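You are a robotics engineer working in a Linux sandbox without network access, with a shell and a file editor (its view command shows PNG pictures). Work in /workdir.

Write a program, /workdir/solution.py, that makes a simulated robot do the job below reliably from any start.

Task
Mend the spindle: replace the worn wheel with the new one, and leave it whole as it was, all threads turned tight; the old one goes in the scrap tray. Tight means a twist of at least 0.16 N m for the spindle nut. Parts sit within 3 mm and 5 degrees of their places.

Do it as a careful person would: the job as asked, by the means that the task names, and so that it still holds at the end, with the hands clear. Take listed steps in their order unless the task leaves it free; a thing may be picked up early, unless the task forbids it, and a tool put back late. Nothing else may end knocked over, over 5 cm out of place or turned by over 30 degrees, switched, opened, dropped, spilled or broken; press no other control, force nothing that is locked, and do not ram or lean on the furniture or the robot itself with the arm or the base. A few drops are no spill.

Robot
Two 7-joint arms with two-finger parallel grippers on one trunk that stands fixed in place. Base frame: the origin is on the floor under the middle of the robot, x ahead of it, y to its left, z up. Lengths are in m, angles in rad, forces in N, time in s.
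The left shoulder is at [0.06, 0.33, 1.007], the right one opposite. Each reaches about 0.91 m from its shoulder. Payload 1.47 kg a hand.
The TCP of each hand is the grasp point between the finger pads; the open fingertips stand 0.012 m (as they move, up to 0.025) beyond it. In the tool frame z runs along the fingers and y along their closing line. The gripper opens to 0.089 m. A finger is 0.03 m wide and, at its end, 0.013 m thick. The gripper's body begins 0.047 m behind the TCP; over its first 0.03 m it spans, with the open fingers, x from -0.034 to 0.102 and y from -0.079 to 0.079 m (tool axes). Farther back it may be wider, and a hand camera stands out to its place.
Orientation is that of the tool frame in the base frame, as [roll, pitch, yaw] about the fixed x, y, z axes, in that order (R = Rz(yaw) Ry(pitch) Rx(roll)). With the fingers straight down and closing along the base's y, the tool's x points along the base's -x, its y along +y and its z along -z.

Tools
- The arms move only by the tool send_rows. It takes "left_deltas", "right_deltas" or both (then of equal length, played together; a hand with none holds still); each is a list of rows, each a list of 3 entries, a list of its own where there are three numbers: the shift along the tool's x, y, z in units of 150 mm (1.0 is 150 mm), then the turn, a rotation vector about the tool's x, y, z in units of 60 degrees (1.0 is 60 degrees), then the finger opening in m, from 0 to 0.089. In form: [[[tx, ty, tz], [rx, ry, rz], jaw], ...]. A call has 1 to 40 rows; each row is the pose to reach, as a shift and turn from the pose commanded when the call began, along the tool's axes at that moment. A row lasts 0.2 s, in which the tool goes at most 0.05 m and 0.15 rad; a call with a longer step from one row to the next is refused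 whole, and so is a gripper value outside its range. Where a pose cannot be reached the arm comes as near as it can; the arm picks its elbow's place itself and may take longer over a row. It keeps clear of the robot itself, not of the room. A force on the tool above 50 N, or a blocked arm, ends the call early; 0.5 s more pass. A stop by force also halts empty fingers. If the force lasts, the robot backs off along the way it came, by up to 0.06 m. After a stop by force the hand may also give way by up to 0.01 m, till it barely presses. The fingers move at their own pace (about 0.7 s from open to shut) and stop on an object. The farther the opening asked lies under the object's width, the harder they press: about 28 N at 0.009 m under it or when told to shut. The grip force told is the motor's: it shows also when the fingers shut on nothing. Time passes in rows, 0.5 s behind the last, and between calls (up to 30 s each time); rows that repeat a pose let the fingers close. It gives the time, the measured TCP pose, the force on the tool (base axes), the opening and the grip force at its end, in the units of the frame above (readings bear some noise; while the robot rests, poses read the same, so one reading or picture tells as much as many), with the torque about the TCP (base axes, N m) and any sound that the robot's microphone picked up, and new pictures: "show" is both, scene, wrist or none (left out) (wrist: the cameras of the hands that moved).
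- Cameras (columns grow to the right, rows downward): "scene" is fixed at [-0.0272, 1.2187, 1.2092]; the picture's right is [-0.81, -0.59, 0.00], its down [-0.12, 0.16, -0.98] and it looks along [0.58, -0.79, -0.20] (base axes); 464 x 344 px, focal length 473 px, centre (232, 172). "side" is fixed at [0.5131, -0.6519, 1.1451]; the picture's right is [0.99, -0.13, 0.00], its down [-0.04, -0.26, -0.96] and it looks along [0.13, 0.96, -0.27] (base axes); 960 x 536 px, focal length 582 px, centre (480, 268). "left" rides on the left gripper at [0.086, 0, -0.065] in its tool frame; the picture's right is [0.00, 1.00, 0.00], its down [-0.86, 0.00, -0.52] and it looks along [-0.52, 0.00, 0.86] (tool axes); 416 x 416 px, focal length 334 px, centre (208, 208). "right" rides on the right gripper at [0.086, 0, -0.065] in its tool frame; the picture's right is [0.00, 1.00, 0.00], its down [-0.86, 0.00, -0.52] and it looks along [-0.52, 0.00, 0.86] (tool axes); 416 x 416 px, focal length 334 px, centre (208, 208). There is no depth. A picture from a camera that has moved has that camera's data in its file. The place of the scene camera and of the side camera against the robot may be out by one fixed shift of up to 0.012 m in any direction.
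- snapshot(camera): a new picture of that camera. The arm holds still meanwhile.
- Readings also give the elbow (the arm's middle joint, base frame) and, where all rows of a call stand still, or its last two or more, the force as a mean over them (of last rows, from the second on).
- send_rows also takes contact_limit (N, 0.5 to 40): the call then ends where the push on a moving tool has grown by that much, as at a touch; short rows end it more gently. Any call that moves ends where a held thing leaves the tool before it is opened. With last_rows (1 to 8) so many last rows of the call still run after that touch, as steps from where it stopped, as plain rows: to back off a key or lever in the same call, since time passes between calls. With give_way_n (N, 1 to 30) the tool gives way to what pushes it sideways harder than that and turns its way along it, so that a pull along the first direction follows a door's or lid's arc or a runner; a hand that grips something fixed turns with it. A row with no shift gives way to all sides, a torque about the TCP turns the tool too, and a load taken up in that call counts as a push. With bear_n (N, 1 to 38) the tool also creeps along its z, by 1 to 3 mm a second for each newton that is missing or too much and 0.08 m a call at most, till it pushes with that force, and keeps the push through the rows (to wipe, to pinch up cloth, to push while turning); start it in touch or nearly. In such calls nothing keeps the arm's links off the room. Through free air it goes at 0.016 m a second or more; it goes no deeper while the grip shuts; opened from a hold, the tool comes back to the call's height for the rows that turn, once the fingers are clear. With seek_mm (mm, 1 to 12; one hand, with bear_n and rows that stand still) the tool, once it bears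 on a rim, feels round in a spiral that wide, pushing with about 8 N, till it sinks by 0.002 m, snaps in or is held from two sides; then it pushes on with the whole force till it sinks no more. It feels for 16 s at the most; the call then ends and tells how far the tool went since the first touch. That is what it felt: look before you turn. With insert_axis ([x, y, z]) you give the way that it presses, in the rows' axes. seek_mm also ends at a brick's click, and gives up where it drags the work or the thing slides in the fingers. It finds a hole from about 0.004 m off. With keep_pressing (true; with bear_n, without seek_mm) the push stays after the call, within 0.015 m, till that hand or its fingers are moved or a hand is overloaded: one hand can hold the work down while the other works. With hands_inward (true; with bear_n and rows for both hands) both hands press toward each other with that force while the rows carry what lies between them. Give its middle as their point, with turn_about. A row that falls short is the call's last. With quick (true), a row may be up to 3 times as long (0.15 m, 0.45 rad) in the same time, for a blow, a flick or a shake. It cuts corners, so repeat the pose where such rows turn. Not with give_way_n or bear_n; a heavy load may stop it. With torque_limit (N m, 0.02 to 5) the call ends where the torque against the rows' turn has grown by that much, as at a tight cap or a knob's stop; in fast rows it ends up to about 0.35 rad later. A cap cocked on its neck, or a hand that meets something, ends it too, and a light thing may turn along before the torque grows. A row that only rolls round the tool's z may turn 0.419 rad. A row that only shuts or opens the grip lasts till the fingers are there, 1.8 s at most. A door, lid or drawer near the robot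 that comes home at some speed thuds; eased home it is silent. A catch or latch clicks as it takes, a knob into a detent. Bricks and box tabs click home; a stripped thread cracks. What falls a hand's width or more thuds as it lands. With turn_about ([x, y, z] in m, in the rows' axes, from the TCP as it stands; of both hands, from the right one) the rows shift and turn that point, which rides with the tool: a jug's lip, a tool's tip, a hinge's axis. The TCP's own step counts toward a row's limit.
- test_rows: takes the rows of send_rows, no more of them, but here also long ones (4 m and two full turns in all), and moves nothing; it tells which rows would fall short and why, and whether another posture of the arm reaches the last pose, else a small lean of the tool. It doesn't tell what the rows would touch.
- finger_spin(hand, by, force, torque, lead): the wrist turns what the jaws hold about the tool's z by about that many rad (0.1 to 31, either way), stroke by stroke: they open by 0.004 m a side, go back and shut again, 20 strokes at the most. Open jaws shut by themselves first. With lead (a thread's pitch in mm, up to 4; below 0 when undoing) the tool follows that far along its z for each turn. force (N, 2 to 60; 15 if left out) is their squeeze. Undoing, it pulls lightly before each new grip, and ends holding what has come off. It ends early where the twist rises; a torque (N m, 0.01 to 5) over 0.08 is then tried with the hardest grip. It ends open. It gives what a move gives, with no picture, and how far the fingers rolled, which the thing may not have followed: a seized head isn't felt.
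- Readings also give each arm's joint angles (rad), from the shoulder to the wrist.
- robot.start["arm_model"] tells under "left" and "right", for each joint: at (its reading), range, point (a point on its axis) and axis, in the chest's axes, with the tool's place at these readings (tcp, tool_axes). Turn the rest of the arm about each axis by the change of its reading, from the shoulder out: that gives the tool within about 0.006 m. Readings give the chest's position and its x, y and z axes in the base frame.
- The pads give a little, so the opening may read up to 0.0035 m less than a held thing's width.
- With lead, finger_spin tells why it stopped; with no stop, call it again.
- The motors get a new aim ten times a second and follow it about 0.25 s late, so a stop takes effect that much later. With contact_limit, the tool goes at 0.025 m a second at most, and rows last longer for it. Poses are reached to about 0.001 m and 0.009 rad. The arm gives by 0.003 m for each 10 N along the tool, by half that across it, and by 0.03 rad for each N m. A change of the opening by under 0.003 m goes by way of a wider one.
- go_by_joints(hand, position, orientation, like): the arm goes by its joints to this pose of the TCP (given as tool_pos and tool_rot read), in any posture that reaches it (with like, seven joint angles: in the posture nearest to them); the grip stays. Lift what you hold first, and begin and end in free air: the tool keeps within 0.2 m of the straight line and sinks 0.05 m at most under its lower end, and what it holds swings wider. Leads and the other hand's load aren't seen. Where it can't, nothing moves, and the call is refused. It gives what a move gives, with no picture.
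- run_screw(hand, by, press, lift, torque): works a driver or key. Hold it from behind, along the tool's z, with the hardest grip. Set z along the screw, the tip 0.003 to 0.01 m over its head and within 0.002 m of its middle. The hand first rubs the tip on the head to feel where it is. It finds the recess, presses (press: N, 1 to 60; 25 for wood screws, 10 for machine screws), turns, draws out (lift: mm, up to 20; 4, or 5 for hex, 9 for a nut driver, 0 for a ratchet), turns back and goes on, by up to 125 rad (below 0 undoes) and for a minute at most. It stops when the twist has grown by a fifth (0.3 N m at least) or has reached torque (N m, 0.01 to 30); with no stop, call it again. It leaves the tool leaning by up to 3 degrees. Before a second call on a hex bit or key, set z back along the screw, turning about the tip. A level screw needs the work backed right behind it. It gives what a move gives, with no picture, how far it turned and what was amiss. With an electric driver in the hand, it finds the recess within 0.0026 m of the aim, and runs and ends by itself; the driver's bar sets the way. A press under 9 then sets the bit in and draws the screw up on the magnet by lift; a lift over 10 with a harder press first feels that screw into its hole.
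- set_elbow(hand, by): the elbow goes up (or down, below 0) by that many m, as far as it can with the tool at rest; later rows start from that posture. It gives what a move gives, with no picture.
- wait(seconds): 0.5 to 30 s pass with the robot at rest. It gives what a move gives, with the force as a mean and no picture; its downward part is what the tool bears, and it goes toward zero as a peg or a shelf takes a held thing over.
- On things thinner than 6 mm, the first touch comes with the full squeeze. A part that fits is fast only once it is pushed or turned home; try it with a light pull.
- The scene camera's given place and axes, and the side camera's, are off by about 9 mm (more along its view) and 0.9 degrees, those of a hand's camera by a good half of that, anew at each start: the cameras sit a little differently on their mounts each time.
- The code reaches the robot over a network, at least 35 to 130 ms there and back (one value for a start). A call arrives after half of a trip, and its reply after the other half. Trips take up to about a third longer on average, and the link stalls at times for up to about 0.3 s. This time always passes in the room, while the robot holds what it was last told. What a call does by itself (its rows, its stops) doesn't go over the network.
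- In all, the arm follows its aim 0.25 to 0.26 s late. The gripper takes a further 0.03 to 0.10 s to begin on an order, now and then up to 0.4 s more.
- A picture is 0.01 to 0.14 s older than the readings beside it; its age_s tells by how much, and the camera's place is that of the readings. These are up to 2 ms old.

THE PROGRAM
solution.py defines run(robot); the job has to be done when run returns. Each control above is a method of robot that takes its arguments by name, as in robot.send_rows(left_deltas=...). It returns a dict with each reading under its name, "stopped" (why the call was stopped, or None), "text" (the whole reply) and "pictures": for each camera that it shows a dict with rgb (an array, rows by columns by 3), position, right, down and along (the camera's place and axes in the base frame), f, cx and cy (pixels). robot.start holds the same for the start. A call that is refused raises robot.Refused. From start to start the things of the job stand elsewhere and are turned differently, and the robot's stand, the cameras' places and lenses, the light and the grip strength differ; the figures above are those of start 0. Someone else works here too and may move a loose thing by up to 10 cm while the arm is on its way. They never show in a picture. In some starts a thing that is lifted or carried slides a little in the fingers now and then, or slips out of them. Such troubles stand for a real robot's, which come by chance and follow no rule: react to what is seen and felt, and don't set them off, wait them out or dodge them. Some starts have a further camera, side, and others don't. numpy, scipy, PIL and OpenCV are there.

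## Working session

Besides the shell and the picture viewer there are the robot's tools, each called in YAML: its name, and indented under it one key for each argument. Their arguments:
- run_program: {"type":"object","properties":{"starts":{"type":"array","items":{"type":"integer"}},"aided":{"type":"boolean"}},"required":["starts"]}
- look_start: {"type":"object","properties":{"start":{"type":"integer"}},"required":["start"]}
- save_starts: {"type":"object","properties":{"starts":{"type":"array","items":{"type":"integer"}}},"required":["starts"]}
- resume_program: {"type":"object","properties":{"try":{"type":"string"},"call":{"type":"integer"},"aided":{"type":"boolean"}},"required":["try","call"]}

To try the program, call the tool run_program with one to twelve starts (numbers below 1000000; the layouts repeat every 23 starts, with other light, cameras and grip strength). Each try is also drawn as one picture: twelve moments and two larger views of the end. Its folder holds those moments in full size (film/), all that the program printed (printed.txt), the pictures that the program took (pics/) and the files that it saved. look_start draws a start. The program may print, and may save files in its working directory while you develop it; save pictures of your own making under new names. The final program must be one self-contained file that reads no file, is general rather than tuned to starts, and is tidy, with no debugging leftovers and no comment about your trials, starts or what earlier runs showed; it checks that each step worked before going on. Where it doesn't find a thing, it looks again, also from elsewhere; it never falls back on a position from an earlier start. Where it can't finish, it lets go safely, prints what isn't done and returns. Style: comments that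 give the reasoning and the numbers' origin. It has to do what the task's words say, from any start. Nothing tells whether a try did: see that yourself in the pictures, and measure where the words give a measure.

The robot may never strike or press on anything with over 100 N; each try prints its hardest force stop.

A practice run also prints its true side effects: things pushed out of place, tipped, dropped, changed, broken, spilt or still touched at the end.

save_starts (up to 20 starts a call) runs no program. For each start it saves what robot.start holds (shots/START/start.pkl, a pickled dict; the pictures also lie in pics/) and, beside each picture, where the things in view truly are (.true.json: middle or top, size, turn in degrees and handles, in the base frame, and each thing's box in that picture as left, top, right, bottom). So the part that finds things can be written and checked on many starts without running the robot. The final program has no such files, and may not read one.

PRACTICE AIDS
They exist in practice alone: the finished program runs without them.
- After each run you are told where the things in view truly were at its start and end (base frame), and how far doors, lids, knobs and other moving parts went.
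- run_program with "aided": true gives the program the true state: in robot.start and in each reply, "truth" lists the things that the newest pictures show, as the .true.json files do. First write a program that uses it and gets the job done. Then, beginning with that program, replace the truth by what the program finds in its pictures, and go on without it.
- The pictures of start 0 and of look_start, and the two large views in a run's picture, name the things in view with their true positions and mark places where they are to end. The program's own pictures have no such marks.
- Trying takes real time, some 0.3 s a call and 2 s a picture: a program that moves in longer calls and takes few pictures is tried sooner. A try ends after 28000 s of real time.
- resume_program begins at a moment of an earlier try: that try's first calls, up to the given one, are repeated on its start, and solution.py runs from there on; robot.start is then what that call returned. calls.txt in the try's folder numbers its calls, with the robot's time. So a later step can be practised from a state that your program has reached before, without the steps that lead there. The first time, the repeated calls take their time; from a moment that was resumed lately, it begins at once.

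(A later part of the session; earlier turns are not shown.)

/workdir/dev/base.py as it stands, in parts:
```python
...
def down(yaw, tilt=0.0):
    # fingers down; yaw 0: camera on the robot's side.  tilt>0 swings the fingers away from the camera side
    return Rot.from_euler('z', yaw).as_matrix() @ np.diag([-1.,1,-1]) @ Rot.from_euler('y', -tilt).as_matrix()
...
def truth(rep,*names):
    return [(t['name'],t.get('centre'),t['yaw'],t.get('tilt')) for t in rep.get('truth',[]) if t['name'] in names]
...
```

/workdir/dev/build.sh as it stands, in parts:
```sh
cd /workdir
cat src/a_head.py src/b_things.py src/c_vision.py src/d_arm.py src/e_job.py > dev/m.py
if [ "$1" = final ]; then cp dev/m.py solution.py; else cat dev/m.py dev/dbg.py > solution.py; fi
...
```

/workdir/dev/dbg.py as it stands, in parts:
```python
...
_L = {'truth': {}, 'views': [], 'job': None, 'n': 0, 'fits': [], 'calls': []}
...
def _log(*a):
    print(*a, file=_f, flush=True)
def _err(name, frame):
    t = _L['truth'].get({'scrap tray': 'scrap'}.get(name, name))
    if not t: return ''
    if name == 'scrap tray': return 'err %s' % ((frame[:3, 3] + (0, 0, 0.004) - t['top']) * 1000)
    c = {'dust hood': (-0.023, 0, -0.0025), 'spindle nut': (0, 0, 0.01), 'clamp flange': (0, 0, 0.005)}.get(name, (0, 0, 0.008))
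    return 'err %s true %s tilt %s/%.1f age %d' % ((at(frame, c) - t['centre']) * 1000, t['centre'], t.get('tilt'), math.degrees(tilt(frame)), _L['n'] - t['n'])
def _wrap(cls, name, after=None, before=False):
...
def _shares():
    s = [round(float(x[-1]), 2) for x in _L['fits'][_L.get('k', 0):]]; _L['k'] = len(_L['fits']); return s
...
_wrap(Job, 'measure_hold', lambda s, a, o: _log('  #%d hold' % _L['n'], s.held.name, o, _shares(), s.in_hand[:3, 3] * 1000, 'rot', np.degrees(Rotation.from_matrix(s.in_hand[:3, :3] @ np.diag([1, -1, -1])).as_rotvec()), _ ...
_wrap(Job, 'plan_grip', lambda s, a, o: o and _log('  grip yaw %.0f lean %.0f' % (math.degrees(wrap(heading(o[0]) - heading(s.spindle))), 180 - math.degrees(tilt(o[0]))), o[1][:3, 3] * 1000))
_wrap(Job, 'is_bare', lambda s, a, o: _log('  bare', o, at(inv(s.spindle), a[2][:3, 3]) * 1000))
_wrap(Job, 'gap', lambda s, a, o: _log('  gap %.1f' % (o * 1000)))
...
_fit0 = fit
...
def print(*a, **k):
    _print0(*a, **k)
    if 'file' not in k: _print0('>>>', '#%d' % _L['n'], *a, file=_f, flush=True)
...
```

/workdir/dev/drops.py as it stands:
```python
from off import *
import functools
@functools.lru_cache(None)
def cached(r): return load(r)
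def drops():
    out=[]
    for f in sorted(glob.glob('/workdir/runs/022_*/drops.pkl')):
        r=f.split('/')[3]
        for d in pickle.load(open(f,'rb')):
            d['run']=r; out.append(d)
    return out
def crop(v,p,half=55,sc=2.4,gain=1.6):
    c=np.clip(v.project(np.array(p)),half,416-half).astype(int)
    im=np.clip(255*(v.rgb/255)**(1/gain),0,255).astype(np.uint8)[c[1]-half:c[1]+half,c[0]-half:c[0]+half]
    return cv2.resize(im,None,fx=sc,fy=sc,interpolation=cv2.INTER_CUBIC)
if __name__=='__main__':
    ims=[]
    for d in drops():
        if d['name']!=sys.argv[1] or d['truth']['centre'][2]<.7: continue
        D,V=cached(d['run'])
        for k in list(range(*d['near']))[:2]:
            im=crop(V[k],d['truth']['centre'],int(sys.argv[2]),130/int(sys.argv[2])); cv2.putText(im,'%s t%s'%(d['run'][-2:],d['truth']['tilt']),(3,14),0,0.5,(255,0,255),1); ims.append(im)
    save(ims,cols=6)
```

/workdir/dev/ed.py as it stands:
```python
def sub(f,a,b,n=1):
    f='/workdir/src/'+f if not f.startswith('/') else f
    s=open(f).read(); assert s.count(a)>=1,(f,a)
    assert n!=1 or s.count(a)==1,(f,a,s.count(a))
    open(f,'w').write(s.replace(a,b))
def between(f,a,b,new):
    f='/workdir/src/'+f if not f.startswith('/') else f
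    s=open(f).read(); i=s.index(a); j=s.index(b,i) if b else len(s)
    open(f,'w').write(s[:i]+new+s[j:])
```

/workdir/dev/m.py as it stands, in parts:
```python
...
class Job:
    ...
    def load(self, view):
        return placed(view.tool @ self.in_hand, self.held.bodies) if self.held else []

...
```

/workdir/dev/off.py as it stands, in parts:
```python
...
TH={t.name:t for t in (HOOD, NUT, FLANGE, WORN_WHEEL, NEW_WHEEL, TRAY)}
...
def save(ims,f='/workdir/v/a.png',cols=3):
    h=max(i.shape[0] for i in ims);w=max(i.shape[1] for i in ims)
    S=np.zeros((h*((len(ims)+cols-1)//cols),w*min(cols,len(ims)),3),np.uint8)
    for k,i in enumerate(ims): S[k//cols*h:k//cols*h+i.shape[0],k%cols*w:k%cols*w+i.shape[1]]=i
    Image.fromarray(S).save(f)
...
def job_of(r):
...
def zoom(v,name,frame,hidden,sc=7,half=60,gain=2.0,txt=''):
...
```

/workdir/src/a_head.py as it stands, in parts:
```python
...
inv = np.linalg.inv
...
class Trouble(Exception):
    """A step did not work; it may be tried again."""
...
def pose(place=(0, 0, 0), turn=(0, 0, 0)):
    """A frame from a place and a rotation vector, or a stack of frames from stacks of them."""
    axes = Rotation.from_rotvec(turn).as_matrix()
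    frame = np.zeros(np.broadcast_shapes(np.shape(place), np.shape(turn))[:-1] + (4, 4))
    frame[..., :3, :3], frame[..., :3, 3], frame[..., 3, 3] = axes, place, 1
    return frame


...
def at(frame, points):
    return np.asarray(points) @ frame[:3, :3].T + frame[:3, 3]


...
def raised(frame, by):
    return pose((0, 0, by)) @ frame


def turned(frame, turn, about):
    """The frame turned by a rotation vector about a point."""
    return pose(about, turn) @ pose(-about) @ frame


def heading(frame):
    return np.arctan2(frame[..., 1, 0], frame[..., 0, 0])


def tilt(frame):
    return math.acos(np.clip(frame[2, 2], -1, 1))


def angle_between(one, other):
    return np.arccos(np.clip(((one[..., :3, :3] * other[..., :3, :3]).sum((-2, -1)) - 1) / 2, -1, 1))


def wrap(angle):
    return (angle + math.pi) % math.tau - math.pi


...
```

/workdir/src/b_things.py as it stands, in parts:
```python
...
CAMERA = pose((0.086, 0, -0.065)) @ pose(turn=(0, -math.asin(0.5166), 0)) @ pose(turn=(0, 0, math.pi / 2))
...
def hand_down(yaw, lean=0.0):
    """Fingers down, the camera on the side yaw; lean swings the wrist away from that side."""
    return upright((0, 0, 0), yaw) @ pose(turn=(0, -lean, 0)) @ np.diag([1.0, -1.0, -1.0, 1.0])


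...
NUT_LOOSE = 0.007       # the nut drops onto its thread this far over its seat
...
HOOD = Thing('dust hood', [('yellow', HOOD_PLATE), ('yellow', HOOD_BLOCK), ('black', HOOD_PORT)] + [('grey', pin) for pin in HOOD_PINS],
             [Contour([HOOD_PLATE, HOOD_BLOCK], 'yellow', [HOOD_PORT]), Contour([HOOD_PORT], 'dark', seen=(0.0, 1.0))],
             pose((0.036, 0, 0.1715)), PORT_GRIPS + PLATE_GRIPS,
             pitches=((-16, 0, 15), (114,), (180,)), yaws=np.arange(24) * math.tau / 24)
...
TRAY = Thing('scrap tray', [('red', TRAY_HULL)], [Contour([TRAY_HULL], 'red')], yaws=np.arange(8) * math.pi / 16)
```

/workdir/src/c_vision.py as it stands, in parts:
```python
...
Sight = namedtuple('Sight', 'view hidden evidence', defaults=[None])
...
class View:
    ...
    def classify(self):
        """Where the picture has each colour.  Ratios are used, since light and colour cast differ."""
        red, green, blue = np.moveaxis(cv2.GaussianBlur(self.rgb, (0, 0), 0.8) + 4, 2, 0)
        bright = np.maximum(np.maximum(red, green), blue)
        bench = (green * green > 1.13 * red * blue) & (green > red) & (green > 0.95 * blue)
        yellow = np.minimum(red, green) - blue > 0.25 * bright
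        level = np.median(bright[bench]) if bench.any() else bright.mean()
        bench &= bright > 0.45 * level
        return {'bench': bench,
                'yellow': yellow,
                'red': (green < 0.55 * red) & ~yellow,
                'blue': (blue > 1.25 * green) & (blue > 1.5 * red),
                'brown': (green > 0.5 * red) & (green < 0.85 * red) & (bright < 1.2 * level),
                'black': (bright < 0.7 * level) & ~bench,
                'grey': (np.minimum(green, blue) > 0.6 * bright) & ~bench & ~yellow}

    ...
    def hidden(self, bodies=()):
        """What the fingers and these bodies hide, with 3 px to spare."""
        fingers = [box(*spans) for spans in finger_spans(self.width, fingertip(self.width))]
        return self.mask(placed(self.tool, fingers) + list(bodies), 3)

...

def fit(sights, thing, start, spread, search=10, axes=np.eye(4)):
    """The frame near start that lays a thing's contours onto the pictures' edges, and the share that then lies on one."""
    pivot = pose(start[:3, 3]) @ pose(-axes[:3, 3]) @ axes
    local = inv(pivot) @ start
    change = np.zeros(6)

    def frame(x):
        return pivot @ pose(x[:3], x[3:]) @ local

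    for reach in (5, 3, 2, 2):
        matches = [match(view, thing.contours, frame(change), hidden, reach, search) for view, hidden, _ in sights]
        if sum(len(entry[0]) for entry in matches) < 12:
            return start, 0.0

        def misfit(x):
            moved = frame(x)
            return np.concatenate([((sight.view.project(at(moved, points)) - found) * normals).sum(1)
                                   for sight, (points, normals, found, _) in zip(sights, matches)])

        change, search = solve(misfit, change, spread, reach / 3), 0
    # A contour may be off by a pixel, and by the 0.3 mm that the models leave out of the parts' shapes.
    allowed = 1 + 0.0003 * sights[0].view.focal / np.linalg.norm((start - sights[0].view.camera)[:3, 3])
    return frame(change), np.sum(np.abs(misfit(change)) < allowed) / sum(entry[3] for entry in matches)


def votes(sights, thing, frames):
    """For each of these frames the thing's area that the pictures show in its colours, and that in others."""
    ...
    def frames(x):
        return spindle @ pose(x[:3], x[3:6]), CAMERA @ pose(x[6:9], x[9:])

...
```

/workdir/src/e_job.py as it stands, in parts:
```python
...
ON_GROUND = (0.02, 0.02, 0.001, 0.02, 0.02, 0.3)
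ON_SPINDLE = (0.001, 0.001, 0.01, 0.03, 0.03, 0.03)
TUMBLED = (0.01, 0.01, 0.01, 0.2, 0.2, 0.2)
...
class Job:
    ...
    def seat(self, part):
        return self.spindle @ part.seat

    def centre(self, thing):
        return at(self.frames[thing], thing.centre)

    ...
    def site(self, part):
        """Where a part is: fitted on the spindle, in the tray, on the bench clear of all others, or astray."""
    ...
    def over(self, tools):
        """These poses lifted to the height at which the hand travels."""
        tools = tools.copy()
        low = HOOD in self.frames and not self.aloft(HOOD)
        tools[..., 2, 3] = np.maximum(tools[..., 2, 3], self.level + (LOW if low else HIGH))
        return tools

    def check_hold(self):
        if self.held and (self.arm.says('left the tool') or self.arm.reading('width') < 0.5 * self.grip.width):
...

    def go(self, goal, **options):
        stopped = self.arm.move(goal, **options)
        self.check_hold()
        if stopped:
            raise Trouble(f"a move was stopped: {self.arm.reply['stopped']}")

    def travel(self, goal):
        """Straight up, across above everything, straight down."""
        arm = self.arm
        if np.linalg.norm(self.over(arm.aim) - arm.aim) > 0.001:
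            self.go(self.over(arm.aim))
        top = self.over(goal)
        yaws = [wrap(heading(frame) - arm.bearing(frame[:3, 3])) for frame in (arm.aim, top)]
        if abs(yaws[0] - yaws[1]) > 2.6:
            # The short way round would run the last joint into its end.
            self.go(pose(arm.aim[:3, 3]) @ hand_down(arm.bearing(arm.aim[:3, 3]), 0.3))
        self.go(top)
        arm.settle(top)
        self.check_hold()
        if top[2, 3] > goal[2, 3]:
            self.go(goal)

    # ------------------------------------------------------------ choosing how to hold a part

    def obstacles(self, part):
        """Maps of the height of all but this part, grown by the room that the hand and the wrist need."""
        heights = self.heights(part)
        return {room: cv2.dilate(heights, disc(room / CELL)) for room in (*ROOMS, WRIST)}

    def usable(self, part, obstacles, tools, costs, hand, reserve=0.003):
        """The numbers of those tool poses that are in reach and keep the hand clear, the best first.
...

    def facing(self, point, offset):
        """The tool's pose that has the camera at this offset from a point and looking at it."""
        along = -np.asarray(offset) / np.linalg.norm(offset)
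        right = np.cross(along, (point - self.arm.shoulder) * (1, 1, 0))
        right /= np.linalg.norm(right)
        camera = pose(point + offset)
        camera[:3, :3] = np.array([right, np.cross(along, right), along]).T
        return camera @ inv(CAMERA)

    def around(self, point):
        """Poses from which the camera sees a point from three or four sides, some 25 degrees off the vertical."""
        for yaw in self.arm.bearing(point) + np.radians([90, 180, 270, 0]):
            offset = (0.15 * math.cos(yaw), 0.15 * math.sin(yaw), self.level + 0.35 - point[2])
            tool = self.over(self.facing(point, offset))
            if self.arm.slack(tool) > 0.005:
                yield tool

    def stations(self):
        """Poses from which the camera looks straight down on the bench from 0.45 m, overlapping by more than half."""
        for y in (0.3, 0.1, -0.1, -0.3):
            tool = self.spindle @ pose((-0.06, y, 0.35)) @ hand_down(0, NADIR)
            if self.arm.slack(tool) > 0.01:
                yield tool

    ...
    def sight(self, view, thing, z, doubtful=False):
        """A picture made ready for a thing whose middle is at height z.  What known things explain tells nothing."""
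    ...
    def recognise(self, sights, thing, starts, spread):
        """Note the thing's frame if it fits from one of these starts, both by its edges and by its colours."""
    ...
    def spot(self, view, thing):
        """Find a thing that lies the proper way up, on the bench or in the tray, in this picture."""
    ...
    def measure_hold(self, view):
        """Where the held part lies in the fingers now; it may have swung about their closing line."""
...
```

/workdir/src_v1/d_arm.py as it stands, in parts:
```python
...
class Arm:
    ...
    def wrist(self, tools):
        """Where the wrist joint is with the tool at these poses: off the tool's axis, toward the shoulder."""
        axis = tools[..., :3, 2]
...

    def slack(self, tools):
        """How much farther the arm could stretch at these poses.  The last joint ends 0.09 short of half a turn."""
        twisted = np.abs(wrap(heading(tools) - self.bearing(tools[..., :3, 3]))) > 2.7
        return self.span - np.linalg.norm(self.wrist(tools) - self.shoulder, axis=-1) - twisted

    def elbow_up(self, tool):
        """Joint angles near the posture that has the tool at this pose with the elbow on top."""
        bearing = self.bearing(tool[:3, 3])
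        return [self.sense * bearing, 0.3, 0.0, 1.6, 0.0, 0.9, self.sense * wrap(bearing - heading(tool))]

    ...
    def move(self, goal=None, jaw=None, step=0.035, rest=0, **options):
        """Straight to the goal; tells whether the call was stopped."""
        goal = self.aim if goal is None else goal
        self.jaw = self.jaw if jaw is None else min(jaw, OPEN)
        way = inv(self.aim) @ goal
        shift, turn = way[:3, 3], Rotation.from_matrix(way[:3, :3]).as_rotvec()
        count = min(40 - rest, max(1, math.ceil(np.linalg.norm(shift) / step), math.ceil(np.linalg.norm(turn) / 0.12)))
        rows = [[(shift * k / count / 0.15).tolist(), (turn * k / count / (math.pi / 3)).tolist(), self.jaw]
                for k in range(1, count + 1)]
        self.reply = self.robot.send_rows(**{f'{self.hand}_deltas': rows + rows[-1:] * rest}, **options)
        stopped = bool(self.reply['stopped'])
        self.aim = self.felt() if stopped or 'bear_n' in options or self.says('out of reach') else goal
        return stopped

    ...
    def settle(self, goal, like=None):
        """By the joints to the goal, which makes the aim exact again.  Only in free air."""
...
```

View /workdir/v/a.png

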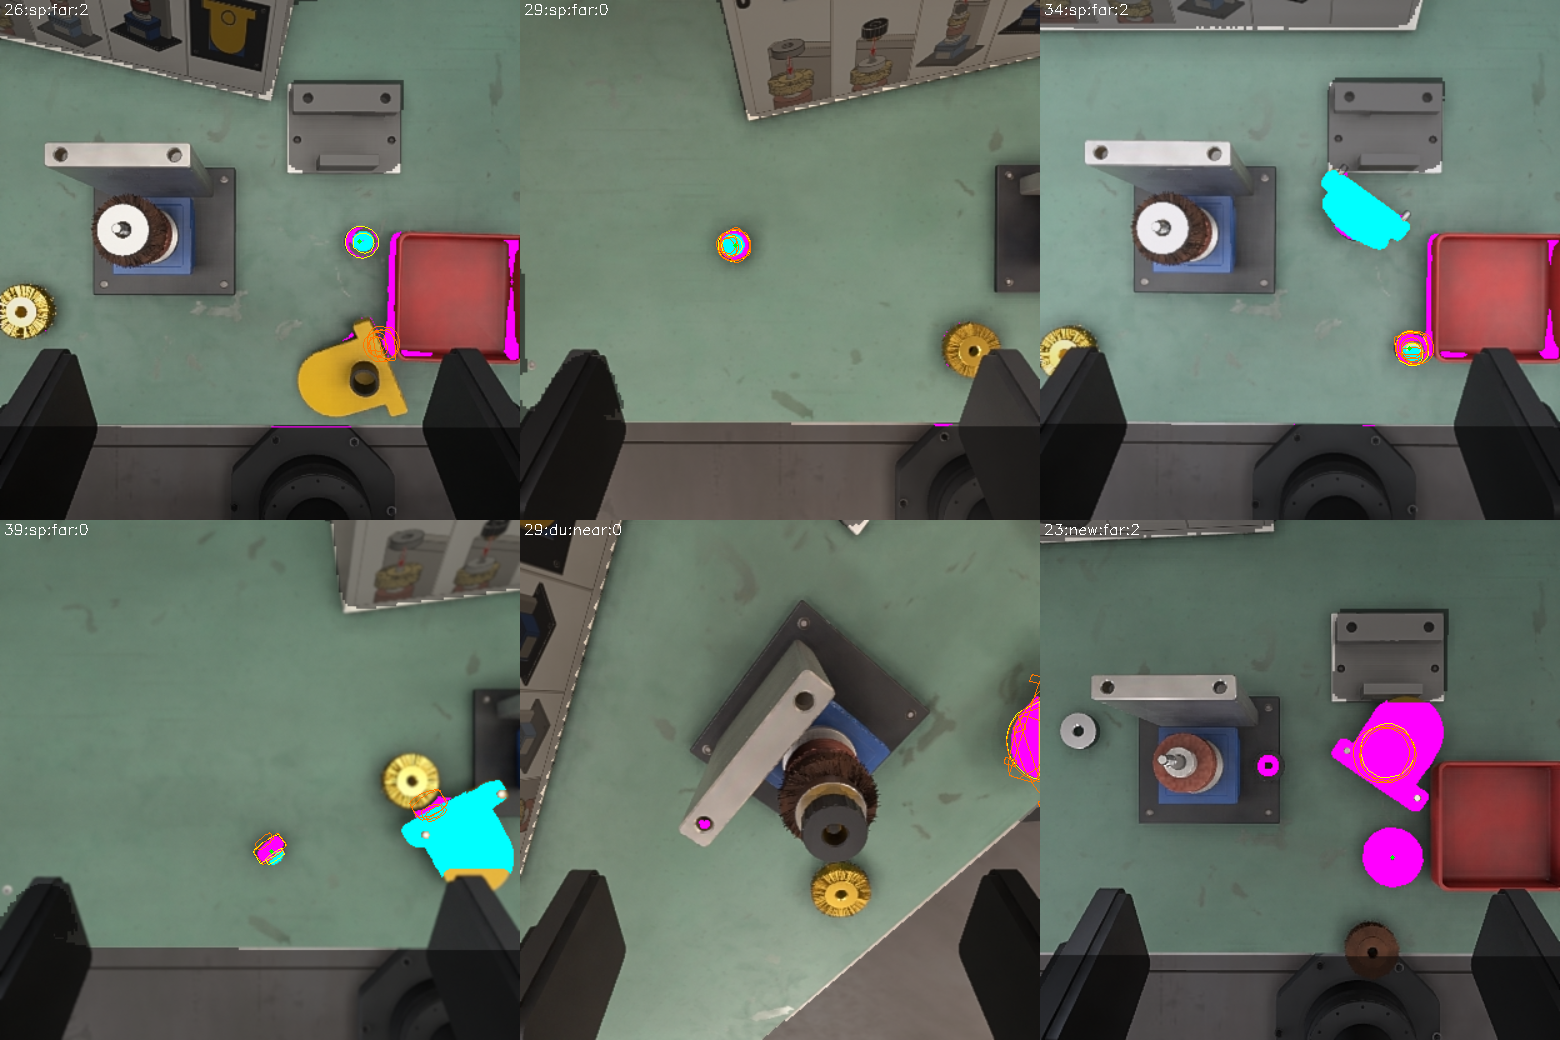

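```bash
cd /workdir && grep -A6 "DROP dust" runs/022_start29/log.txt | cut -c1-330; grep spindle runs/022_start29/log.txt | head -2; cd dev; python3 - <<'E'
from drops import *
d=[d for d in drops() if d['run'][-2:]=='29'][0]; D,V=cached(d['run']); print(d['truth']['centre'])
for v in V[slice(*d['near'])]: print(v.tool[:3,3], v.aim[:3,3], v.tool[:3,2])
for c in D['calls']:
    if V[d['near'][0]].call-4<=c[0]<=V[d['near'][0]].call+3: print(c[0],c[1],c[3].get('left_joint angles'),c[3].get('left_elbow'),c[3].get('stopped'))
E
```

```text
DROP dust hood r 0.025 [-143. -137.   28.] tilt 180 yaw 0.0
   #65 send_rows {} [0.7435, 0.2399, 1.0048] 0.0888 [-0.3, -0.1, 0.7] ['left hand out of reach, approached as far as the arm can: row 1 (row 1: joint 4 at its end (1 is at the shoulder); short by 0.021 m and 0.105 rad)']
   #68 send_rows {} [0.7413, 0.2392, 1.0045] 0.0888 [0.1, 0.5, 0.0] ['left hand out of reach, approached as far as the arm can: row 1 (row 1: joint 4 at its end (1 is at the shoulder); short by 0.032 m and 0.087 rad)']
   #71 send_rows {} [0.7414, 0.2392, 1.0049] 0.0888 [-0.5, 0.1, -0.5] ['left hand out of reach, approached as far as the arm can: row 1 (row 1: joint 4 at its end (1 is at the shoulder); short by 0.032 m and 0.07 rad)']
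   #74 send_rows {} [0.7402, 0.2343, 1.0056] 0.0888 [-0.6, 1.7, -0.1] ['left hand out of reach, approached as far as the arm can: row 1 (row 1: joint 4 at its end (1 is at the shoulder); short by 0.028 m and 0.07 rad)']
#76 take_up ['spindle nut']
  grip yaw 0 lean 0 [ 0.   0.  29.5]
spindle [705.1 249.9 739.2] 0.01 cal [-3.9 -0.3  4.5] [-7.6  4.6  0.1]
#76 take_up ['spindle nut']
[0.562, 0.113, 0.767]
[0.74 0.24 1.01] [0.74 0.24 1.  ] [ 0.09 -0.1  -0.99]
[0.74 0.24 1.  ] [0.74 0.24 1.  ] [ 0.09 -0.1  -0.99]
[0.74 0.24 1.  ] [0.74 0.24 1.  ] [ 0.09 -0.1  -0.99]
[0.74 0.23 1.01] [0.74 0.23 1.01] [ 0.09 -0.1  -0.99]
63 wait [0.147, 1.258, 0.59, -0.075, -0.517, 1.836, -0.785] [0.3444, 0.2606, 1.0568] None
64 snapshot None None None
65 send_rows [0.138, 1.25, 0.593, -0.056, -0.511, 1.834, -0.771] [0.3456, 0.2617, 1.0583] None
66 wait [0.138, 1.248, 0.593, -0.054, -0.511, 1.834, -0.771] [0.3435, 0.2595, 1.0594] None
67 snapshot None None None
68 send_rows [0.141, 1.251, 0.592, -0.063, -0.511, 1.838, -0.771] [0.3438, 0.2603, 1.0568] None
69 wait [0.141, 1.251, 0.593, -0.063, -0.511, 1.838, -0.771] [0.3438, 0.2603, 1.0568] None
70 snapshot None None None
```

```bash
cd /workdir && grep -B9 "DROP dust" runs/022_start29/log.txt | cut -c1-250; cd dev; python3 - <<'E'
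from drops import *
D,V=cached('022_start29')
for c in D['calls']:
    if 40<=c[0]<=62 and c[1]!='snapshot' and c[1]!='wait' or 76<c[0]<82: print(c[0],c[1],c[3].get('left_tool_pos'),c[3].get('left_joint angles'),c[3].get('left_elbow')[2] if c[3].get('left_elbow') else '')
E
grep -c "out of reach" /workdir/runs/02[12]*/log.txt | tr '\n' ' ' | sed 's/\/workdir\/runs\///g; s/\/log.txt//g'
```

```text
spindle [705.1 249.9 739.2] 0.01 cal [-3.9 -0.3  4.5] [-7.6  4.6  0.1]
#37 take_up ['dust hood']
  grip yaw -60 lean 5 [-1.9  0.  28.9]
   #44 send_rows {} [0.7409, 0.2497, 0.9894] 0.028 [0.5, 0.8, -0.3] ['heard: pop']
   #47 send_rows {} [0.7502, 0.2121, 0.9885] 0.0888 [-1.0, -1.5, -0.2] ['heard: thud']
   #50 send_rows {} [0.7439, 0.2464, 1.0003] 0.0888 [-0.1, 1.0, 0.0] ['left hand out of reach, approached as far as the arm can: row 2 (row 2: joint 4 at its end (1 is at the shoulder); short by 0.031 m and 0.087 rad)']
   #54 send_rows {} [0.7421, 0.2465, 0.9998] 0.0888 [0.1, -0.1, -0.1] ['left hand out of reach, approached as far as the arm can: row 1 (row 1: joint 4 at its end (1 is at the shoulder); short by 0.018 m and 0.105 rad)']
   #58 send_rows {} [0.7417, 0.2442, 1.0021] 0.0888 [0.7, -1.6, -0.4] ['left hand out of reach, approached as far as the arm can: row 1 (row 1: joint 4 at its end (1 is at the shoulder); short by 0.017 m and 0.105 rad)']
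   #62 send_rows {} [0.7435, 0.24, 1.0044] 0.0888 [0.3, -0.5, 0.2] ['left hand out of reach, approached as far as the arm can: row 1 (row 1: joint 4 at its end (1 is at the shoulder); short by 0.027 m and 0.087 rad)']
DROP dust hood r 0.025 [-143. -137.   28.] tilt 180 yaw 0.0
40 send_rows [0.7399, 0.2508, 0.9708] [0.066, 0.805, 0.049, 0.874, 0.038, 1.41, -0.953] 1.1715
41 send_rows [0.7412, 0.2509, 0.9643] [0.066, 0.803, 0.051, 0.894, 0.038, 1.395, -0.955] 1.1723
42 send_rows [0.7404, 0.2508, 0.9393] [0.065, 0.794, 0.051, 0.977, 0.038, 1.318, -0.958] 1.179
43 send_rows [0.7401, 0.2507, 0.9392] [0.065, 0.794, 0.051, 0.977, 0.038, 1.319, -0.958] 1.179
44 send_rows [0.7409, 0.2497, 0.9894] [0.068, 0.833, 0.054, 0.771, 0.033, 1.487, -0.948] 1.1664
45 send_rows [0.741, 0.2497, 0.9898] [0.068, 0.833, 0.054, 0.771, 0.033, 1.487, -0.948] 1.1664
46 send_rows [0.7441, 0.241, 0.9897] [0.082, 0.866, 0.054, 0.714, 0.031, 1.51, -0.934] 1.1565
47 send_rows [0.7502, 0.2121, 0.9885] [0.038, 1.059, 0.503, 0.408, -0.372, 1.649, -0.805] 1.1106
49 send_rows [0.7502, 0.2121, 0.9889] [0.04, 1.061, 0.499, 0.405, -0.37, 1.651, -0.805] 1.1106
50 send_rows [0.7439, 0.2464, 1.0003] [0.134, 1.258, 0.592, -0.063, -0.518, 1.834, -0.827] 1.0575
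53 send_rows [0.7439, 0.2461, 1.0] [0.134, 1.257, 0.592, -0.061, -0.518, 1.834, -0.826] 1.0575
54 send_rows [0.7421, 0.2465, 0.9998] [0.136, 1.262, 0.59, -0.07, -0.518, 1.838, -0.82] 1.0545
57 send_rows [0.743, 0.2457, 1.0008] [0.136, 1.258, 0.59, -0.068, -0.518, 1.838, -0.819] 1.0567
58 send_rows [0.7417, 0.2442, 1.0021] [0.138, 1.257, 0.59, -0.065, -0.518, 1.838, -0.808] 1.0562
61 send_rows [0.7418, 0.2443, 1.002] [0.138, 1.257, 0.59, -0.065, -0.518, 1.838, -0.808] 1.0562
62 send_rows [0.7435, 0.24, 1.0044] [0.147, 1.258, 0.588, -0.075, -0.517, 1.836, -0.785] 1.0568
77 send_rows [0.7368, 0.2352, 1.0045] [0.155, 1.248, 0.628, -0.059, -0.567, 1.854, -0.637] 1.0599
78 go_by_joints [0.7047, 0.2491, 0.9837] [0.349, 0.703, -0.403, 1.037, 0.264, 1.447, -0.002] 1.1993
79 send_rows [0.7052, 0.2491, 0.942] [0.365, 0.705, -0.394, 1.159, 0.264, 1.325, -0.012] 1.1994
80 go_by_joints [0.7046, 0.2496, 0.9552] [0.361, 0.698, -0.394, 1.127, 0.258, 1.361, -0.007] 1.1979
81 send_rows [0.7044, 0.2492, 0.9145] [0.37, 0.71, -0.386, 1.222, 0.265, 1.257, -0.007] 1.1966
021_start10:0 021_start11:0 021_start12:0 021_start13:0 021_start14:0 021_start15:0 021_start3:0 021_start4:0 021_start6:0 021_start7:0 021_start8:0 021_start9:0 022_start23:8 022_start24:4 022_start25:1 022_start26:6 022_start28:4 022_start29:9 022_start30:8 022_start34:4 022_start36:0 022_start38:2 022_start39:4 022_start40:3 
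```

```bash
cd /workdir && python3 - <<'E'
import json,glob
seen={}
for f in sorted(glob.glob('shots/*/pics/*.true.json'))+sorted(glob.glob('shots/*/*.true.json')):
    d=json.load(open(f)); d=d if isinstance(d,list) else d.get('things',d)
    for t in d:
        seen.setdefault(t['name'],[]).append({k:v for k,v in t.items() if k not in('box','name')})
for k,v in seen.items(): print(k,len(v),v[0])
E
```

```text
backing flange 92 {'centre': [0.705, 0.25, 0.82], 'size': [0.042, 0.042, 0.01], 'yaw': -90.0, 'tilt': 0, 'foot_top_z': [0.815, 0.825]}
sanding drum 92 {'centre': [0.705, 0.25, 0.834], 'size': [0.05, 0.05, 0.018], 'yaw': -90.0, 'tilt': 0, 'foot_top_z': [0.825, 0.843]}
spacer 80 {'centre': [0.705, 0.25, 0.849], 'size': [0.024, 0.024, 0.012], 'yaw': -90.0, 'tilt': 0, 'foot_top_z': [0.843, 0.855]}
new wheel 92 {'centre': [0.629, 0.422, 0.748], 'size': [0.058, 0.058, 0.016], 'yaw': 120.0, 'tilt': 0, 'foot_top_z': [0.74, 0.756]}
clamp flange 92 {'centre': [0.705, 0.25, 0.876], 'size': [0.038, 0.038, 0.01], 'yaw': -90.0, 'tilt': 0, 'foot_top_z': [0.871, 0.881]}
spindle nut 92 {'centre': [0.705, 0.25, 0.892], 'size': [0.032, 0.032, 0.02], 'yaw': -90.0, 'tilt': 0, 'foot_top_z': [0.882, 0.902]}
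dust hood 92 {'centre': [0.718, 0.25, 0.909], 'size': [0.1, 0.097, 0.054], 'yaw': -90.0, 'tilt': 0, 'foot_top_z': [0.882, 0.936]}
worn wheel 92 {'centre': [0.705, 0.25, 0.863], 'size': [0.058, 0.058, 0.016], 'yaw': -90.0, 'tilt': 0, 'foot_top_z': [0.855, 0.871]}
scrap 92 {'top': [0.645, -0.05, 0.744], 'size': [0.122, 0.122], 'yaw': -90.0}
scrap tray 16 {'centre': [0.456, -0.456, 0.755], 'size': [0.13, 0.13, 0.03], 'yaw': -135.0, 'tilt': 0, 'foot_top_z': [0.74, 0.77]}
```

View /workdir/start0/pics/000_scene.png

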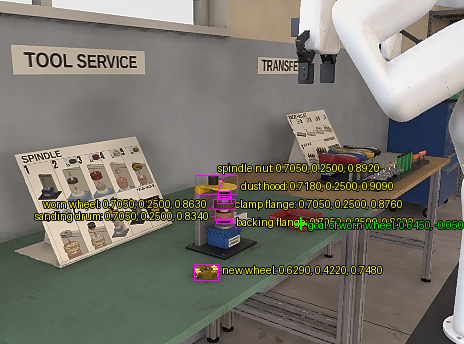

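```bash
cd /workdir/dev && python3 - <<'E'
from ed import *
sub('c_vision.py',"""        return {'bench': bench,
                'yellow': yellow,
                'red': (green < 0.55 * red) & ~yellow,""","""        scarlet = (green < 0.55 * red) & ~yellow
        return {'bench': bench,
                'yellow': yellow,
                'red': scarlet,""")
sub('c_vision.py',"'black': (bright < 0.7 * level) & ~bench,","'black': (bright < 0.7 * level) & ~bench & ~scarlet,")
sub('a_head.py',"def turned(frame, turn, about):\n    \"\"\"The frame turned by a rotation vector about a point.\"\"\"\n    return pose(about, turn) @ pose(-about) @ frame\n",
'''def way_between(start, goal):
    """The shift and the rotation vector, in the start's axes, that lead to the goal."""
    way = inv(start) @ goal
    return way[:3, 3], Rotation.from_matrix(way[:3, :3]).as_rotvec()
''')
sub('d_arm.py',"""        way = inv(self.aim) @ goal
        shift, turn = way[:3, 3], Rotation.from_matrix(way[:3, :3]).as_rotvec()
""","        shift, turn = way_between(self.aim, goal)\n")
sub('d_arm.py',"    def elbow_up(",'''    def drawn_in(self, tool, by):
        """The pose shifted level toward the shoulder."""
        bearing = self.bearing(tool[:3, 3])
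        return pose((-by * math.cos(bearing), -by * math.sin(bearing), 0)) @ tool

    def bends(self, goal):
        """Poses to pass on the way to the goal: two, drawn in, where the straight way leads out of reach."""
        shift, turn = way_between(self.aim, goal)
        shares = np.linspace(0, 1, 11)[1:-1, None]
        path = self.aim @ pose(shares * shift, shares * turn)
        short = 0.004 - self.stretch_left(path).min()
        return [self.drawn_in(tool, short + 0.03) for tool in path[[0, -1]]] if short > 0 else []

    def elbow_up(''')
between('d_arm.py',"    def slack(","    def drawn_in",'''    def stretch_left(self, tools):
        return self.span - np.linalg.norm(self.wrist(tools) - self.shoulder, axis=-1)

    def slack(self, tools):
        """How much farther the arm could stretch at these poses.  The last joint ends 0.09 short of half a turn."""
        return self.stretch_left(tools) - (np.abs(wrap(heading(tools) - self.bearing(tools[..., :3, 3]))) > 2.7)

''')
between('e_job.py',"    def go(self","    # ------------------------------------------------------------ choosing",'''    def go(self, goal, **options):
        stopped = self.arm.move(goal, **options)
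        self.check_hold()
        if stopped:
            raise Trouble(f"a move was stopped: {self.arm.reply['stopped']}")

    def cross(self, goal):
        for tool in self.arm.bends(goal) + [goal]:
            self.go(tool)

    def travel(self, goal):
        """Straight up, across above everything, straight down."""
        arm = self.arm
        if np.linalg.norm(self.over(arm.aim) - arm.aim) > 0.001:
            self.go(self.over(arm.aim))
        top = self.over(goal)
        yaws = [wrap(heading(frame) - arm.bearing(frame[:3, 3])) for frame in (arm.aim, top)]
        if abs(yaws[0] - yaws[1]) > 2.6:
            # The short way round would run the last joint into its end.
            self.cross(pose(arm.aim[:3, 3]) @ hand_down(arm.bearing(arm.aim[:3, 3]), 0.3))
        self.cross(top)
        arm.settle(top)
        self.check_hold()
        if top[2, 3] > goal[2, 3]:
            self.go(goal)
        if np.linalg.norm((arm.aim - goal)[:3, 3]) > 0.005 or angle_between(arm.aim, goal) > 0.05:
            raise Trouble('the arm does not reach where it is to go')

''')
between('e_job.py',"    def around(","    def stations(",'''    def around(self, point):
        """Poses from which the camera sees a point from four sides, 25 degrees off the vertical as far as the arm reaches."""
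        for yaw in self.arm.bearing(point) + np.radians([90, 180, 270, 0]):
            camera = pose((point[0] + 0.15 * math.cos(yaw), point[1] + 0.15 * math.sin(yaw), self.level + 0.35))
            tools = (self.over(self.facing(point, self.arm.drawn_in(camera, by)[:3, 3])) for by in np.arange(0, 0.3, 0.03))
            yield from itertools.islice((tool for tool in tools if self.arm.slack(tool) > 0.02), 1)

''')
between('e_job.py',"    def facing(","    def around(",'''    def facing(self, point, place):
        """The tool's pose that has the camera at a place and looking at a point."""
        along = (point - place) / np.linalg.norm(point - place)
        right = np.cross(along, (point - self.arm.shoulder) * (1, 1, 0))
        right /= np.linalg.norm(right)
        camera = pose(place)
        camera[:3, :3] = np.array([right, np.cross(along, right), along]).T
        return camera @ inv(CAMERA)

''')
# debug hooks
f='/workdir/dev/dbg.py'
between(f,"_wrap(Job, 'plan_grip'","_wrap(Job, 'is_bare'",'''def _tl(s, t): return 'yaw %.0f lean %.0f%s' % (math.degrees(wrap(heading(t) - heading(s.spindle))), 180 - math.degrees(tilt(t)), ' camdown' if t[2, 0] < -0.05 else '')
_wrap(Job, 'plan_grip', lambda s, a, o: _log('  grip', o and (_tl(s, o[1] @ o[0].tool), 'w', o[0].width, 'cost %.1f' % o[0].cost)))
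_wrap(Job, 'lower', lambda s, a, o: _log('  lowered at tilt %.0f' % math.degrees(tilt(a[0])), _tl(s, a[0] @ inv(s.in_hand))))
def _rec(s, a, o):
    if a[3] is TUMBLED or (a[3] is ON_GROUND and a[2][0] is _L.get('prev')):
        _log('  #%d recognise' % _L['n'], a[1].name, o, len(a[0]), _shares(), (at(inv(s.spindle), s.centre(a[1])) * 1000, _err(a[1].name, s.frames[a[1]]), s.site(a[1])) if o else _err(a[1].name, np.eye(4)))
_wrap(Job, 'recognise', _rec)
_la0 = Job.look_at
def _la(s, t): _L['prev'] = s.frames[t]; return _la0(s, t)
Job.look_at = _la
''')
between(f,"def fit(","_cal0",'''def fit(sights, thing, start, spread, search=10, axes=np.eye(4)):
    o = _fit0(sights, thing, start, spread, search, axes)
    for q in sights[:1]: _L['fits'].append((q.view.n, thing.name, start, spread, np.packbits(q.hidden), search, o[0], o[1]))
    return o
_lr0 = looks_right
def looks_right(sights, thing, frame):
    o = _lr0(sights, thing, frame)
    if not o: _log('     colours wrong', thing.name, '%.2f %.2f' % tuple(votes(sights, thing, frame[None])[:, 0]))
    return o
''')
sub(f,"'%s' % " if 0 else "    if not t: return ''\n","    if not t: return 'tilt %.0f' % math.degrees(tilt(frame))\n")
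E
cd /workdir && bash dev/build.sh && cd dev && cat > t_reg.py <<'E'
"""replay of the recorded normal looks: acceptance and error against the truth"""
from off import *
import multiprocessing as mp
C={'dust hood': (-0.023, 0, -0.0025), 'spindle nut': (0, 0, 0.01), 'clamp flange': (0, 0, 0.005)}
def one(r):
    j,D,V=job_of(r); out=[]; base=dict(j.frames); done=set(); last={}
    for f in D['fits']:
        k,name,start,spread=f[:4]
        if (k,name) in done or k<D['cal'][0] or name not in TH: continue
        done.add((k,name)); v=V[k]; part=TH[name]; t=v.truth.get(name)
        if t is None or part is TRAY: continue
        j.frames={TRAY:base[TRAY]}; j.held=None
        for n,q in v.truth.items():
            if n in TH and n!=name and TH[n] not in(TRAY,HOOD) and q['tilt']==0: j.frames[TH[n]]=pose(np.array(q['centre'])-C.get(n,(0,0,.008)))
        c=C.get(name,(0,0,.008)); tr=np.array(t['centre'])
        if spread[0]==0.02:
            kind='spot'; ok=j.spot(v,part); fr=j.frames.get(part); S=[j.sight(v,part,j.level+.009)]
            if not ok: fr,sh=fit(S,part,f[6],ON_GROUND)
        elif spread[0]==0.001:
            kind='spin'; frames=[raised(j.seat(part),by) for by in (0.0,NUT_LOOSE)]; S=[j.sight(v,part,at(frames[0],part.centre)[2])]
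            ok=j.recognise(S,part,frames,ON_SPINDLE); fr=j.frames.get(part)
            if not ok: fr,sh=fit(S,part,frames[0],ON_SPINDLE)
        else:
            kind='hold'; j.held=part; j.in_hand=inv(v.tool)@start; ok=j.measure_hold(v); fr=v.tool@j.in_hand; j.held=None; S=[j.sight(v,part,2)]
        sh=fit(S if kind!='hold' else [Sight(v,v.hidden())],part,fr,(1e-4,)*6,0)[1]
        ay,no=votes(S,part,fr[None])[:,0]
        out.append((kind,name,r,v.call,ok,sh,ay,no,(at(fr,c)-tr)*1000,math.degrees(tilt(fr)),t['tilt']))
    return out
if __name__=='__main__':
    cv2.setNumThreads(1)
    runs=[x.split('/')[-2] for p in sys.argv[1:] for x in sorted(glob.glob('/workdir/runs/%s*/data.pkl'%p))]
    with mp.Pool(2) as p: R=sum(p.map(one,['/workdir/runs/'+r for r in runs]),[])
    pickle.dump(R,open('/tmp/reg.pkl','wb'))
    for kind in ('spot','spin','hold'):
        for name in TH:
            X=[x for x in R if x[0]==kind and x[1]==name]; G=[x for x in X if x[4] and np.abs(x[8]).max()<5]
            if G:
                e=np.array([x[8] for x in G]); print(kind,name[:9],len(G),'/',len(X),'share>=%.2f aye>=%.2f no/aye<=%.2f'%(min(x[5] for x in G),min(x[6] for x in G),max(x[7]/max(x[6],.01) for x in G)),'mean',e.mean(0).round(1),'sd',e.std(0).round(1),'tilt max %.1f'%max(abs(x[9]-x[10]) for x in G))
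            for x in X:
                if not(x[4] and np.abs(x[8]).max()<5): print('    ',x[2][-11:],x[3],x[4],'%.2f %.2f %.2f'%x[5:8],x[8].round(),'%.0f/%d'%x[9:])
E
time OMP_NUM_THREADS=1 OPENBLAS_NUM_THREADS=1 python3 t_reg.py 021 018 2>&1 | tail -70
```

```text
1615 solution.py
spot dust hood 122 / 122 share>=0.89 aye>=1.03 no/aye<=0.09 mean [ 0.6  0.  -0.5] sd [0.6 0.6 0.7] tilt max 1.0
spot spindle n 31 / 46 share>=0.84 aye>=0.90 no/aye<=0.08 mean [ 0.1 -0.1 -0.7] sd [0.7 0.8 0.6] tilt max 0.4
     /021_start9 228 False 0.37 0.68 0.43 [-127.  328.   -7.] 0/90
     /021_start9 232 True 0.73 0.72 0.01 [-0. -8. -7.] 0/90
     /021_start9 237 False 0.40 0.63 0.42 [-3. -5. -7.] 0/90
     /021_start9 250 True 0.76 0.63 0.00 [-0. -8. -7.] 0/90
     /021_start9 255 False 0.44 0.60 0.42 [-1. -5. -7.] 0/90
     /021_start9 268 True 0.68 0.76 0.00 [-0. -8. -7.] 0/90
     /021_start9 273 False 0.47 0.61 0.42 [-2. -5. -7.] 0/90
     /021_start9 286 True 0.73 0.72 0.01 [-0. -8. -7.] 0/90
     /021_start9 291 False 0.26 0.95 0.12 [-130.   -7.   -7.] 0/90
     /021_start9 304 True 0.73 0.73 0.00 [-0. -9. -7.] 0/90
     /021_start9 309 False 0.45 0.63 0.41 [-2. -5. -7.] 0/90
     /021_start9 322 True 0.76 0.68 0.00 [-1. -8. -7.] 0/90
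     /021_start9 327 False 0.45 0.62 0.40 [-2. -5. -7.] 0/90
     /021_start9 340 True 0.70 0.72 0.00 [-0. -8. -7.] 0/90
     /021_start9 347 False 0.17 0.00 1.07 [ -45. -107.   -3.] 0/90
spot clamp fla 29 / 29 share>=0.92 aye>=1.24 no/aye<=0.04 mean [ 0.3  0.4 -0.6] sd [0.7 0.4 0.6] tilt max 0.6
spot worn whee 14 / 15 share>=0.91 aye>=1.00 no/aye<=0.20 mean [ 0.   0.1 -1.5] sd [0.5 0.7 0.6] tilt max 0.7
     /021_start6 144 False 0.95 0.99 0.27 [-1.  0. -1.] 0/0
spot new wheel 23 / 23 share>=0.77 aye>=1.07 no/aye<=0.06 mean [-0.1  0.  -1.3] sd [0.7 0.5 0.6] tilt max 0.7
spin dust hood 6 / 12 share>=0.93 aye>=0.94 no/aye<=0.13 mean [ 0.3  0.  -1. ] sd [0.5 0.3 0.6] tilt max 0.9
     021_start10 51 False 0.11 0.00 1.24 [ 102. -427.  163.] 0/17
     021_start10 288 False 0.10 0.00 1.21 [  35. -195.  159.] 1/17
     021_start14 273 False 0.12 0.00 1.20 [ 115. -205.  160.] 1/17
     /021_start8 57 False 0.07 0.00 1.26 [ 108. -194.  154.] 2/17
     /021_start8 297 False 0.12 0.00 1.21 [  34. -193.  165.] 1/17
     /021_start8 318 False 0.11 0.00 1.20 [ 123. -194.  164.] 1/17
spin spindle n 33 / 42 share>=0.88 aye>=0.22 no/aye<=0.11 mean [ 0.1  0.1 -0.9] sd [0.3 0.3 0.7] tilt max 0.8
     021_start10 203 False 0.56 0.00 0.62 [ -29. -167.  126.] 1/0
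     /021_start9 224 False 0.47 0.00 0.59 [ 78. 158. 121.] 0/90
     /021_start9 242 False 0.56 0.00 0.53 [ 77. 159. 121.] 0/90
     /021_start9 260 False 0.55 0.00 0.61 [ 78. 158. 121.] 0/90
     /021_start9 278 False 0.54 0.00 0.62 [ 78. 158. 122.] 1/90
     /021_start9 296 False 0.51 0.00 0.56 [ 78. 160. 121.] 1/90
     /021_start9 314 False 0.56 0.00 0.63 [ 78. 158. 121.] 0/90
     /021_start9 332 False 0.52 0.00 0.57 [ 78. 160. 121.] 0/90
     /021_start9 352 False 0.53 0.00 0.57 [ 78. 160. 121.] 1/90
spin clamp fla 5 / 14 share>=0.95 aye>=0.35 no/aye<=0.25 mean [ 0.6  0.2 -0.2] sd [0.2 0.7 0.5] tilt max 0.5
     021_start10 189 False 1.00 0.37 0.09 [0. 1. 0.] 0/0
     021_start11 193 False 1.00 0.36 0.09 [1. 1. 0.] 0/0
     021_start13 205 False 0.99 0.32 0.09 [ 1. -0.  0.] 0/0
     021_start14 184 False 0.67 0.00 0.90 [129. 142. 130.] 1/0
     021_start15 195 False 0.99 0.30 0.09 [ 0. -0. -1.] 0/0
     /021_start3 194 False 1.00 0.30 0.08 [1. 1. 1.] 0/0
     /021_start4 209 False 0.99 0.30 0.08 [0. 0. 0.] 0/0
     /021_start6 193 False 0.97 0.35 0.10 [ 0. -0.  1.] 1/0
     /018_start5 191 False 1.00 0.30 0.08 [ 0. -0. -2.] 0/0
spin new wheel 14 / 15 share>=0.75 aye>=0.35 no/aye<=0.20 mean [-0.2  0.3 -2.2] sd [0.4 0.4 0.6] tilt max 0.6
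     /021_start8 163 False 0.25 0.00 1.06 [ -59. -225.  107.] 0/0
hold dust hood 64 / 64 share>=0.77 aye>=0.54 no/aye<=0.22 mean [ 0.5 -0.1 -0.6] sd [0.6 0.6 1. ] tilt max 2.2
hold spindle n 28 / 28 share>=0.85 aye>=0.82 no/aye<=0.11 mean [-0.8 -0.1 -3. ] sd [2.4 1.2 0.7] tilt max 5.8
hold clamp fla 28 / 28 share>=0.86 aye>=0.81 no/aye<=0.24 mean [-0.3  0.2 -1.1] sd [1.1 0.7 1.1] tilt max 2.5
hold worn whee 15 / 15 share>=0.88 aye>=0.91 no/aye<=0.24 mean [-1.   0.8 -1.5] sd [0.7 0.6 0.9] tilt max 1.7
hold new wheel 14 / 14 share>=0.84 aye>=0.54 no/aye<=0.54 mean [-1.3  0.1 -2.2] sd [1.  0.4 0.7] tilt max 3.0
real	1m32.911s
user	2m53.098s
sys	0m2.078s
```

```bash
cd /workdir/dev && python3 - <<'E'
from off import *
R=pickle.load(open('/tmp/reg.pkl','rb'))
X=[x for x in R if x[0]=='hold' and x[1]=='spindle nut']
for x in X: print(x[2][-10:],x[3],'%.2f'%x[5],x[8].round(1),'%.1f/%d'%x[9:],end=' | ')
ims=[]
for x in sorted(X,key=lambda x:-abs(x[8][0]))[:3]:
    D,V=load(x[2]); k=[i for i,v in enumerate(V) if v.call==x[3]][0]; v=V[k]
    f=max([f for f in D['fits'] if f[0]==k],key=lambda f:f[-1]); print('\nold',(at(f[6],(0,0,.01))-v.truth['spindle nut']['centre'])*1000,math.degrees(tilt(f[6])))
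    tr=pose(np.array(v.truth['spindle nut']['centre'])-(0,0,.01))
    ims.append(zoom(v,'spindle nut',tr,v.hidden(),sc=4,half=65))
save(ims)
E
```

```text
21_start10 83 0.98 [ 2.1 -1.2 -2.8] 4.9/0 | 21_start10 222 1.00 [-3.  -0.6 -2.4] 5.3/1 | 21_start11 88 0.98 [ 2.7 -1.3 -3.1] 5.4/0 | 21_start11 208 0.98 [-1.5  0.1 -1.8] 4.6/1 | 21_start13 88 0.98 [ 1.8 -1.6 -3.7] 4.6/0 | 21_start13 220 0.85 [-2.1  2.5 -2.6] 4.8/2 | 21_start14 88 0.94 [ 1.3 -0.2 -3.8] 3.4/2 | 21_start14 199 0.95 [-2.6  0.3 -4.5] 5.6/0 | 21_start15 89 0.98 [ 1.9 -0.9 -4.2] 5.6/0 | 21_start15 210 0.91 [-1.6 -0.1 -3.7] 3.7/1 | 021_start3 88 0.99 [ 2.3 -3.2 -2.3] 5.6/0 | 021_start3 209 0.98 [-3.2  0.4 -4. ] 5.1/0 | 021_start4 102 0.98 [ 3.  -0.5 -2.6] 4.8/0 | 021_start4 224 0.99 [-2.   0.1 -2. ] 3.8/1 | 021_start6 88 0.99 [ 1.  -2.  -1.8] 4.9/1 | 021_start6 208 0.86 [-3.1 -0.8 -1.9] 4.8/1 | 021_start7 84 0.98 [-2.3  0.4 -2.4] 5.1/0 | 021_start7 205 0.99 [-2.8  1.1 -2.7] 5.1/0 | 021_start8 90 0.91 [ 3.2  0.6 -3.5] 5.7/0 | 021_start8 231 0.91 [-1.8  0.2 -3.2] 4.3/0 | 021_start9 102 0.94 [ 3.7 -0.3 -2.9] 5.8/0 | 018_start1 89 1.00 [-2.7 -0.  -2.9] 4.8/0 | 018_start1 209 0.93 [-3.7 -0.2 -3.5] 5.5/2 | 18_start13 89 0.97 [-1.8  1.8 -2.5] 5.2/0 | 018_start2 89 1.00 [-2.1  0.3 -2.9] 5.0/0 | 018_start2 209 1.00 [-3.7 -0.1 -3.3] 5.1/1 | 018_start5 86 0.93 [-3.3  1.9 -3.5] 5.8/0 | 018_start5 206 0.92 [-1.3  1.7 -3.6] 4.6/0 | 
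old [ 0.49 -0.6   0.05] 0.7206760945185606

old [-1.57 -0.01 -1.13] 0.7405252810336708

old [-1.31 -0.14 -1.06] 0.8769692378861096
```

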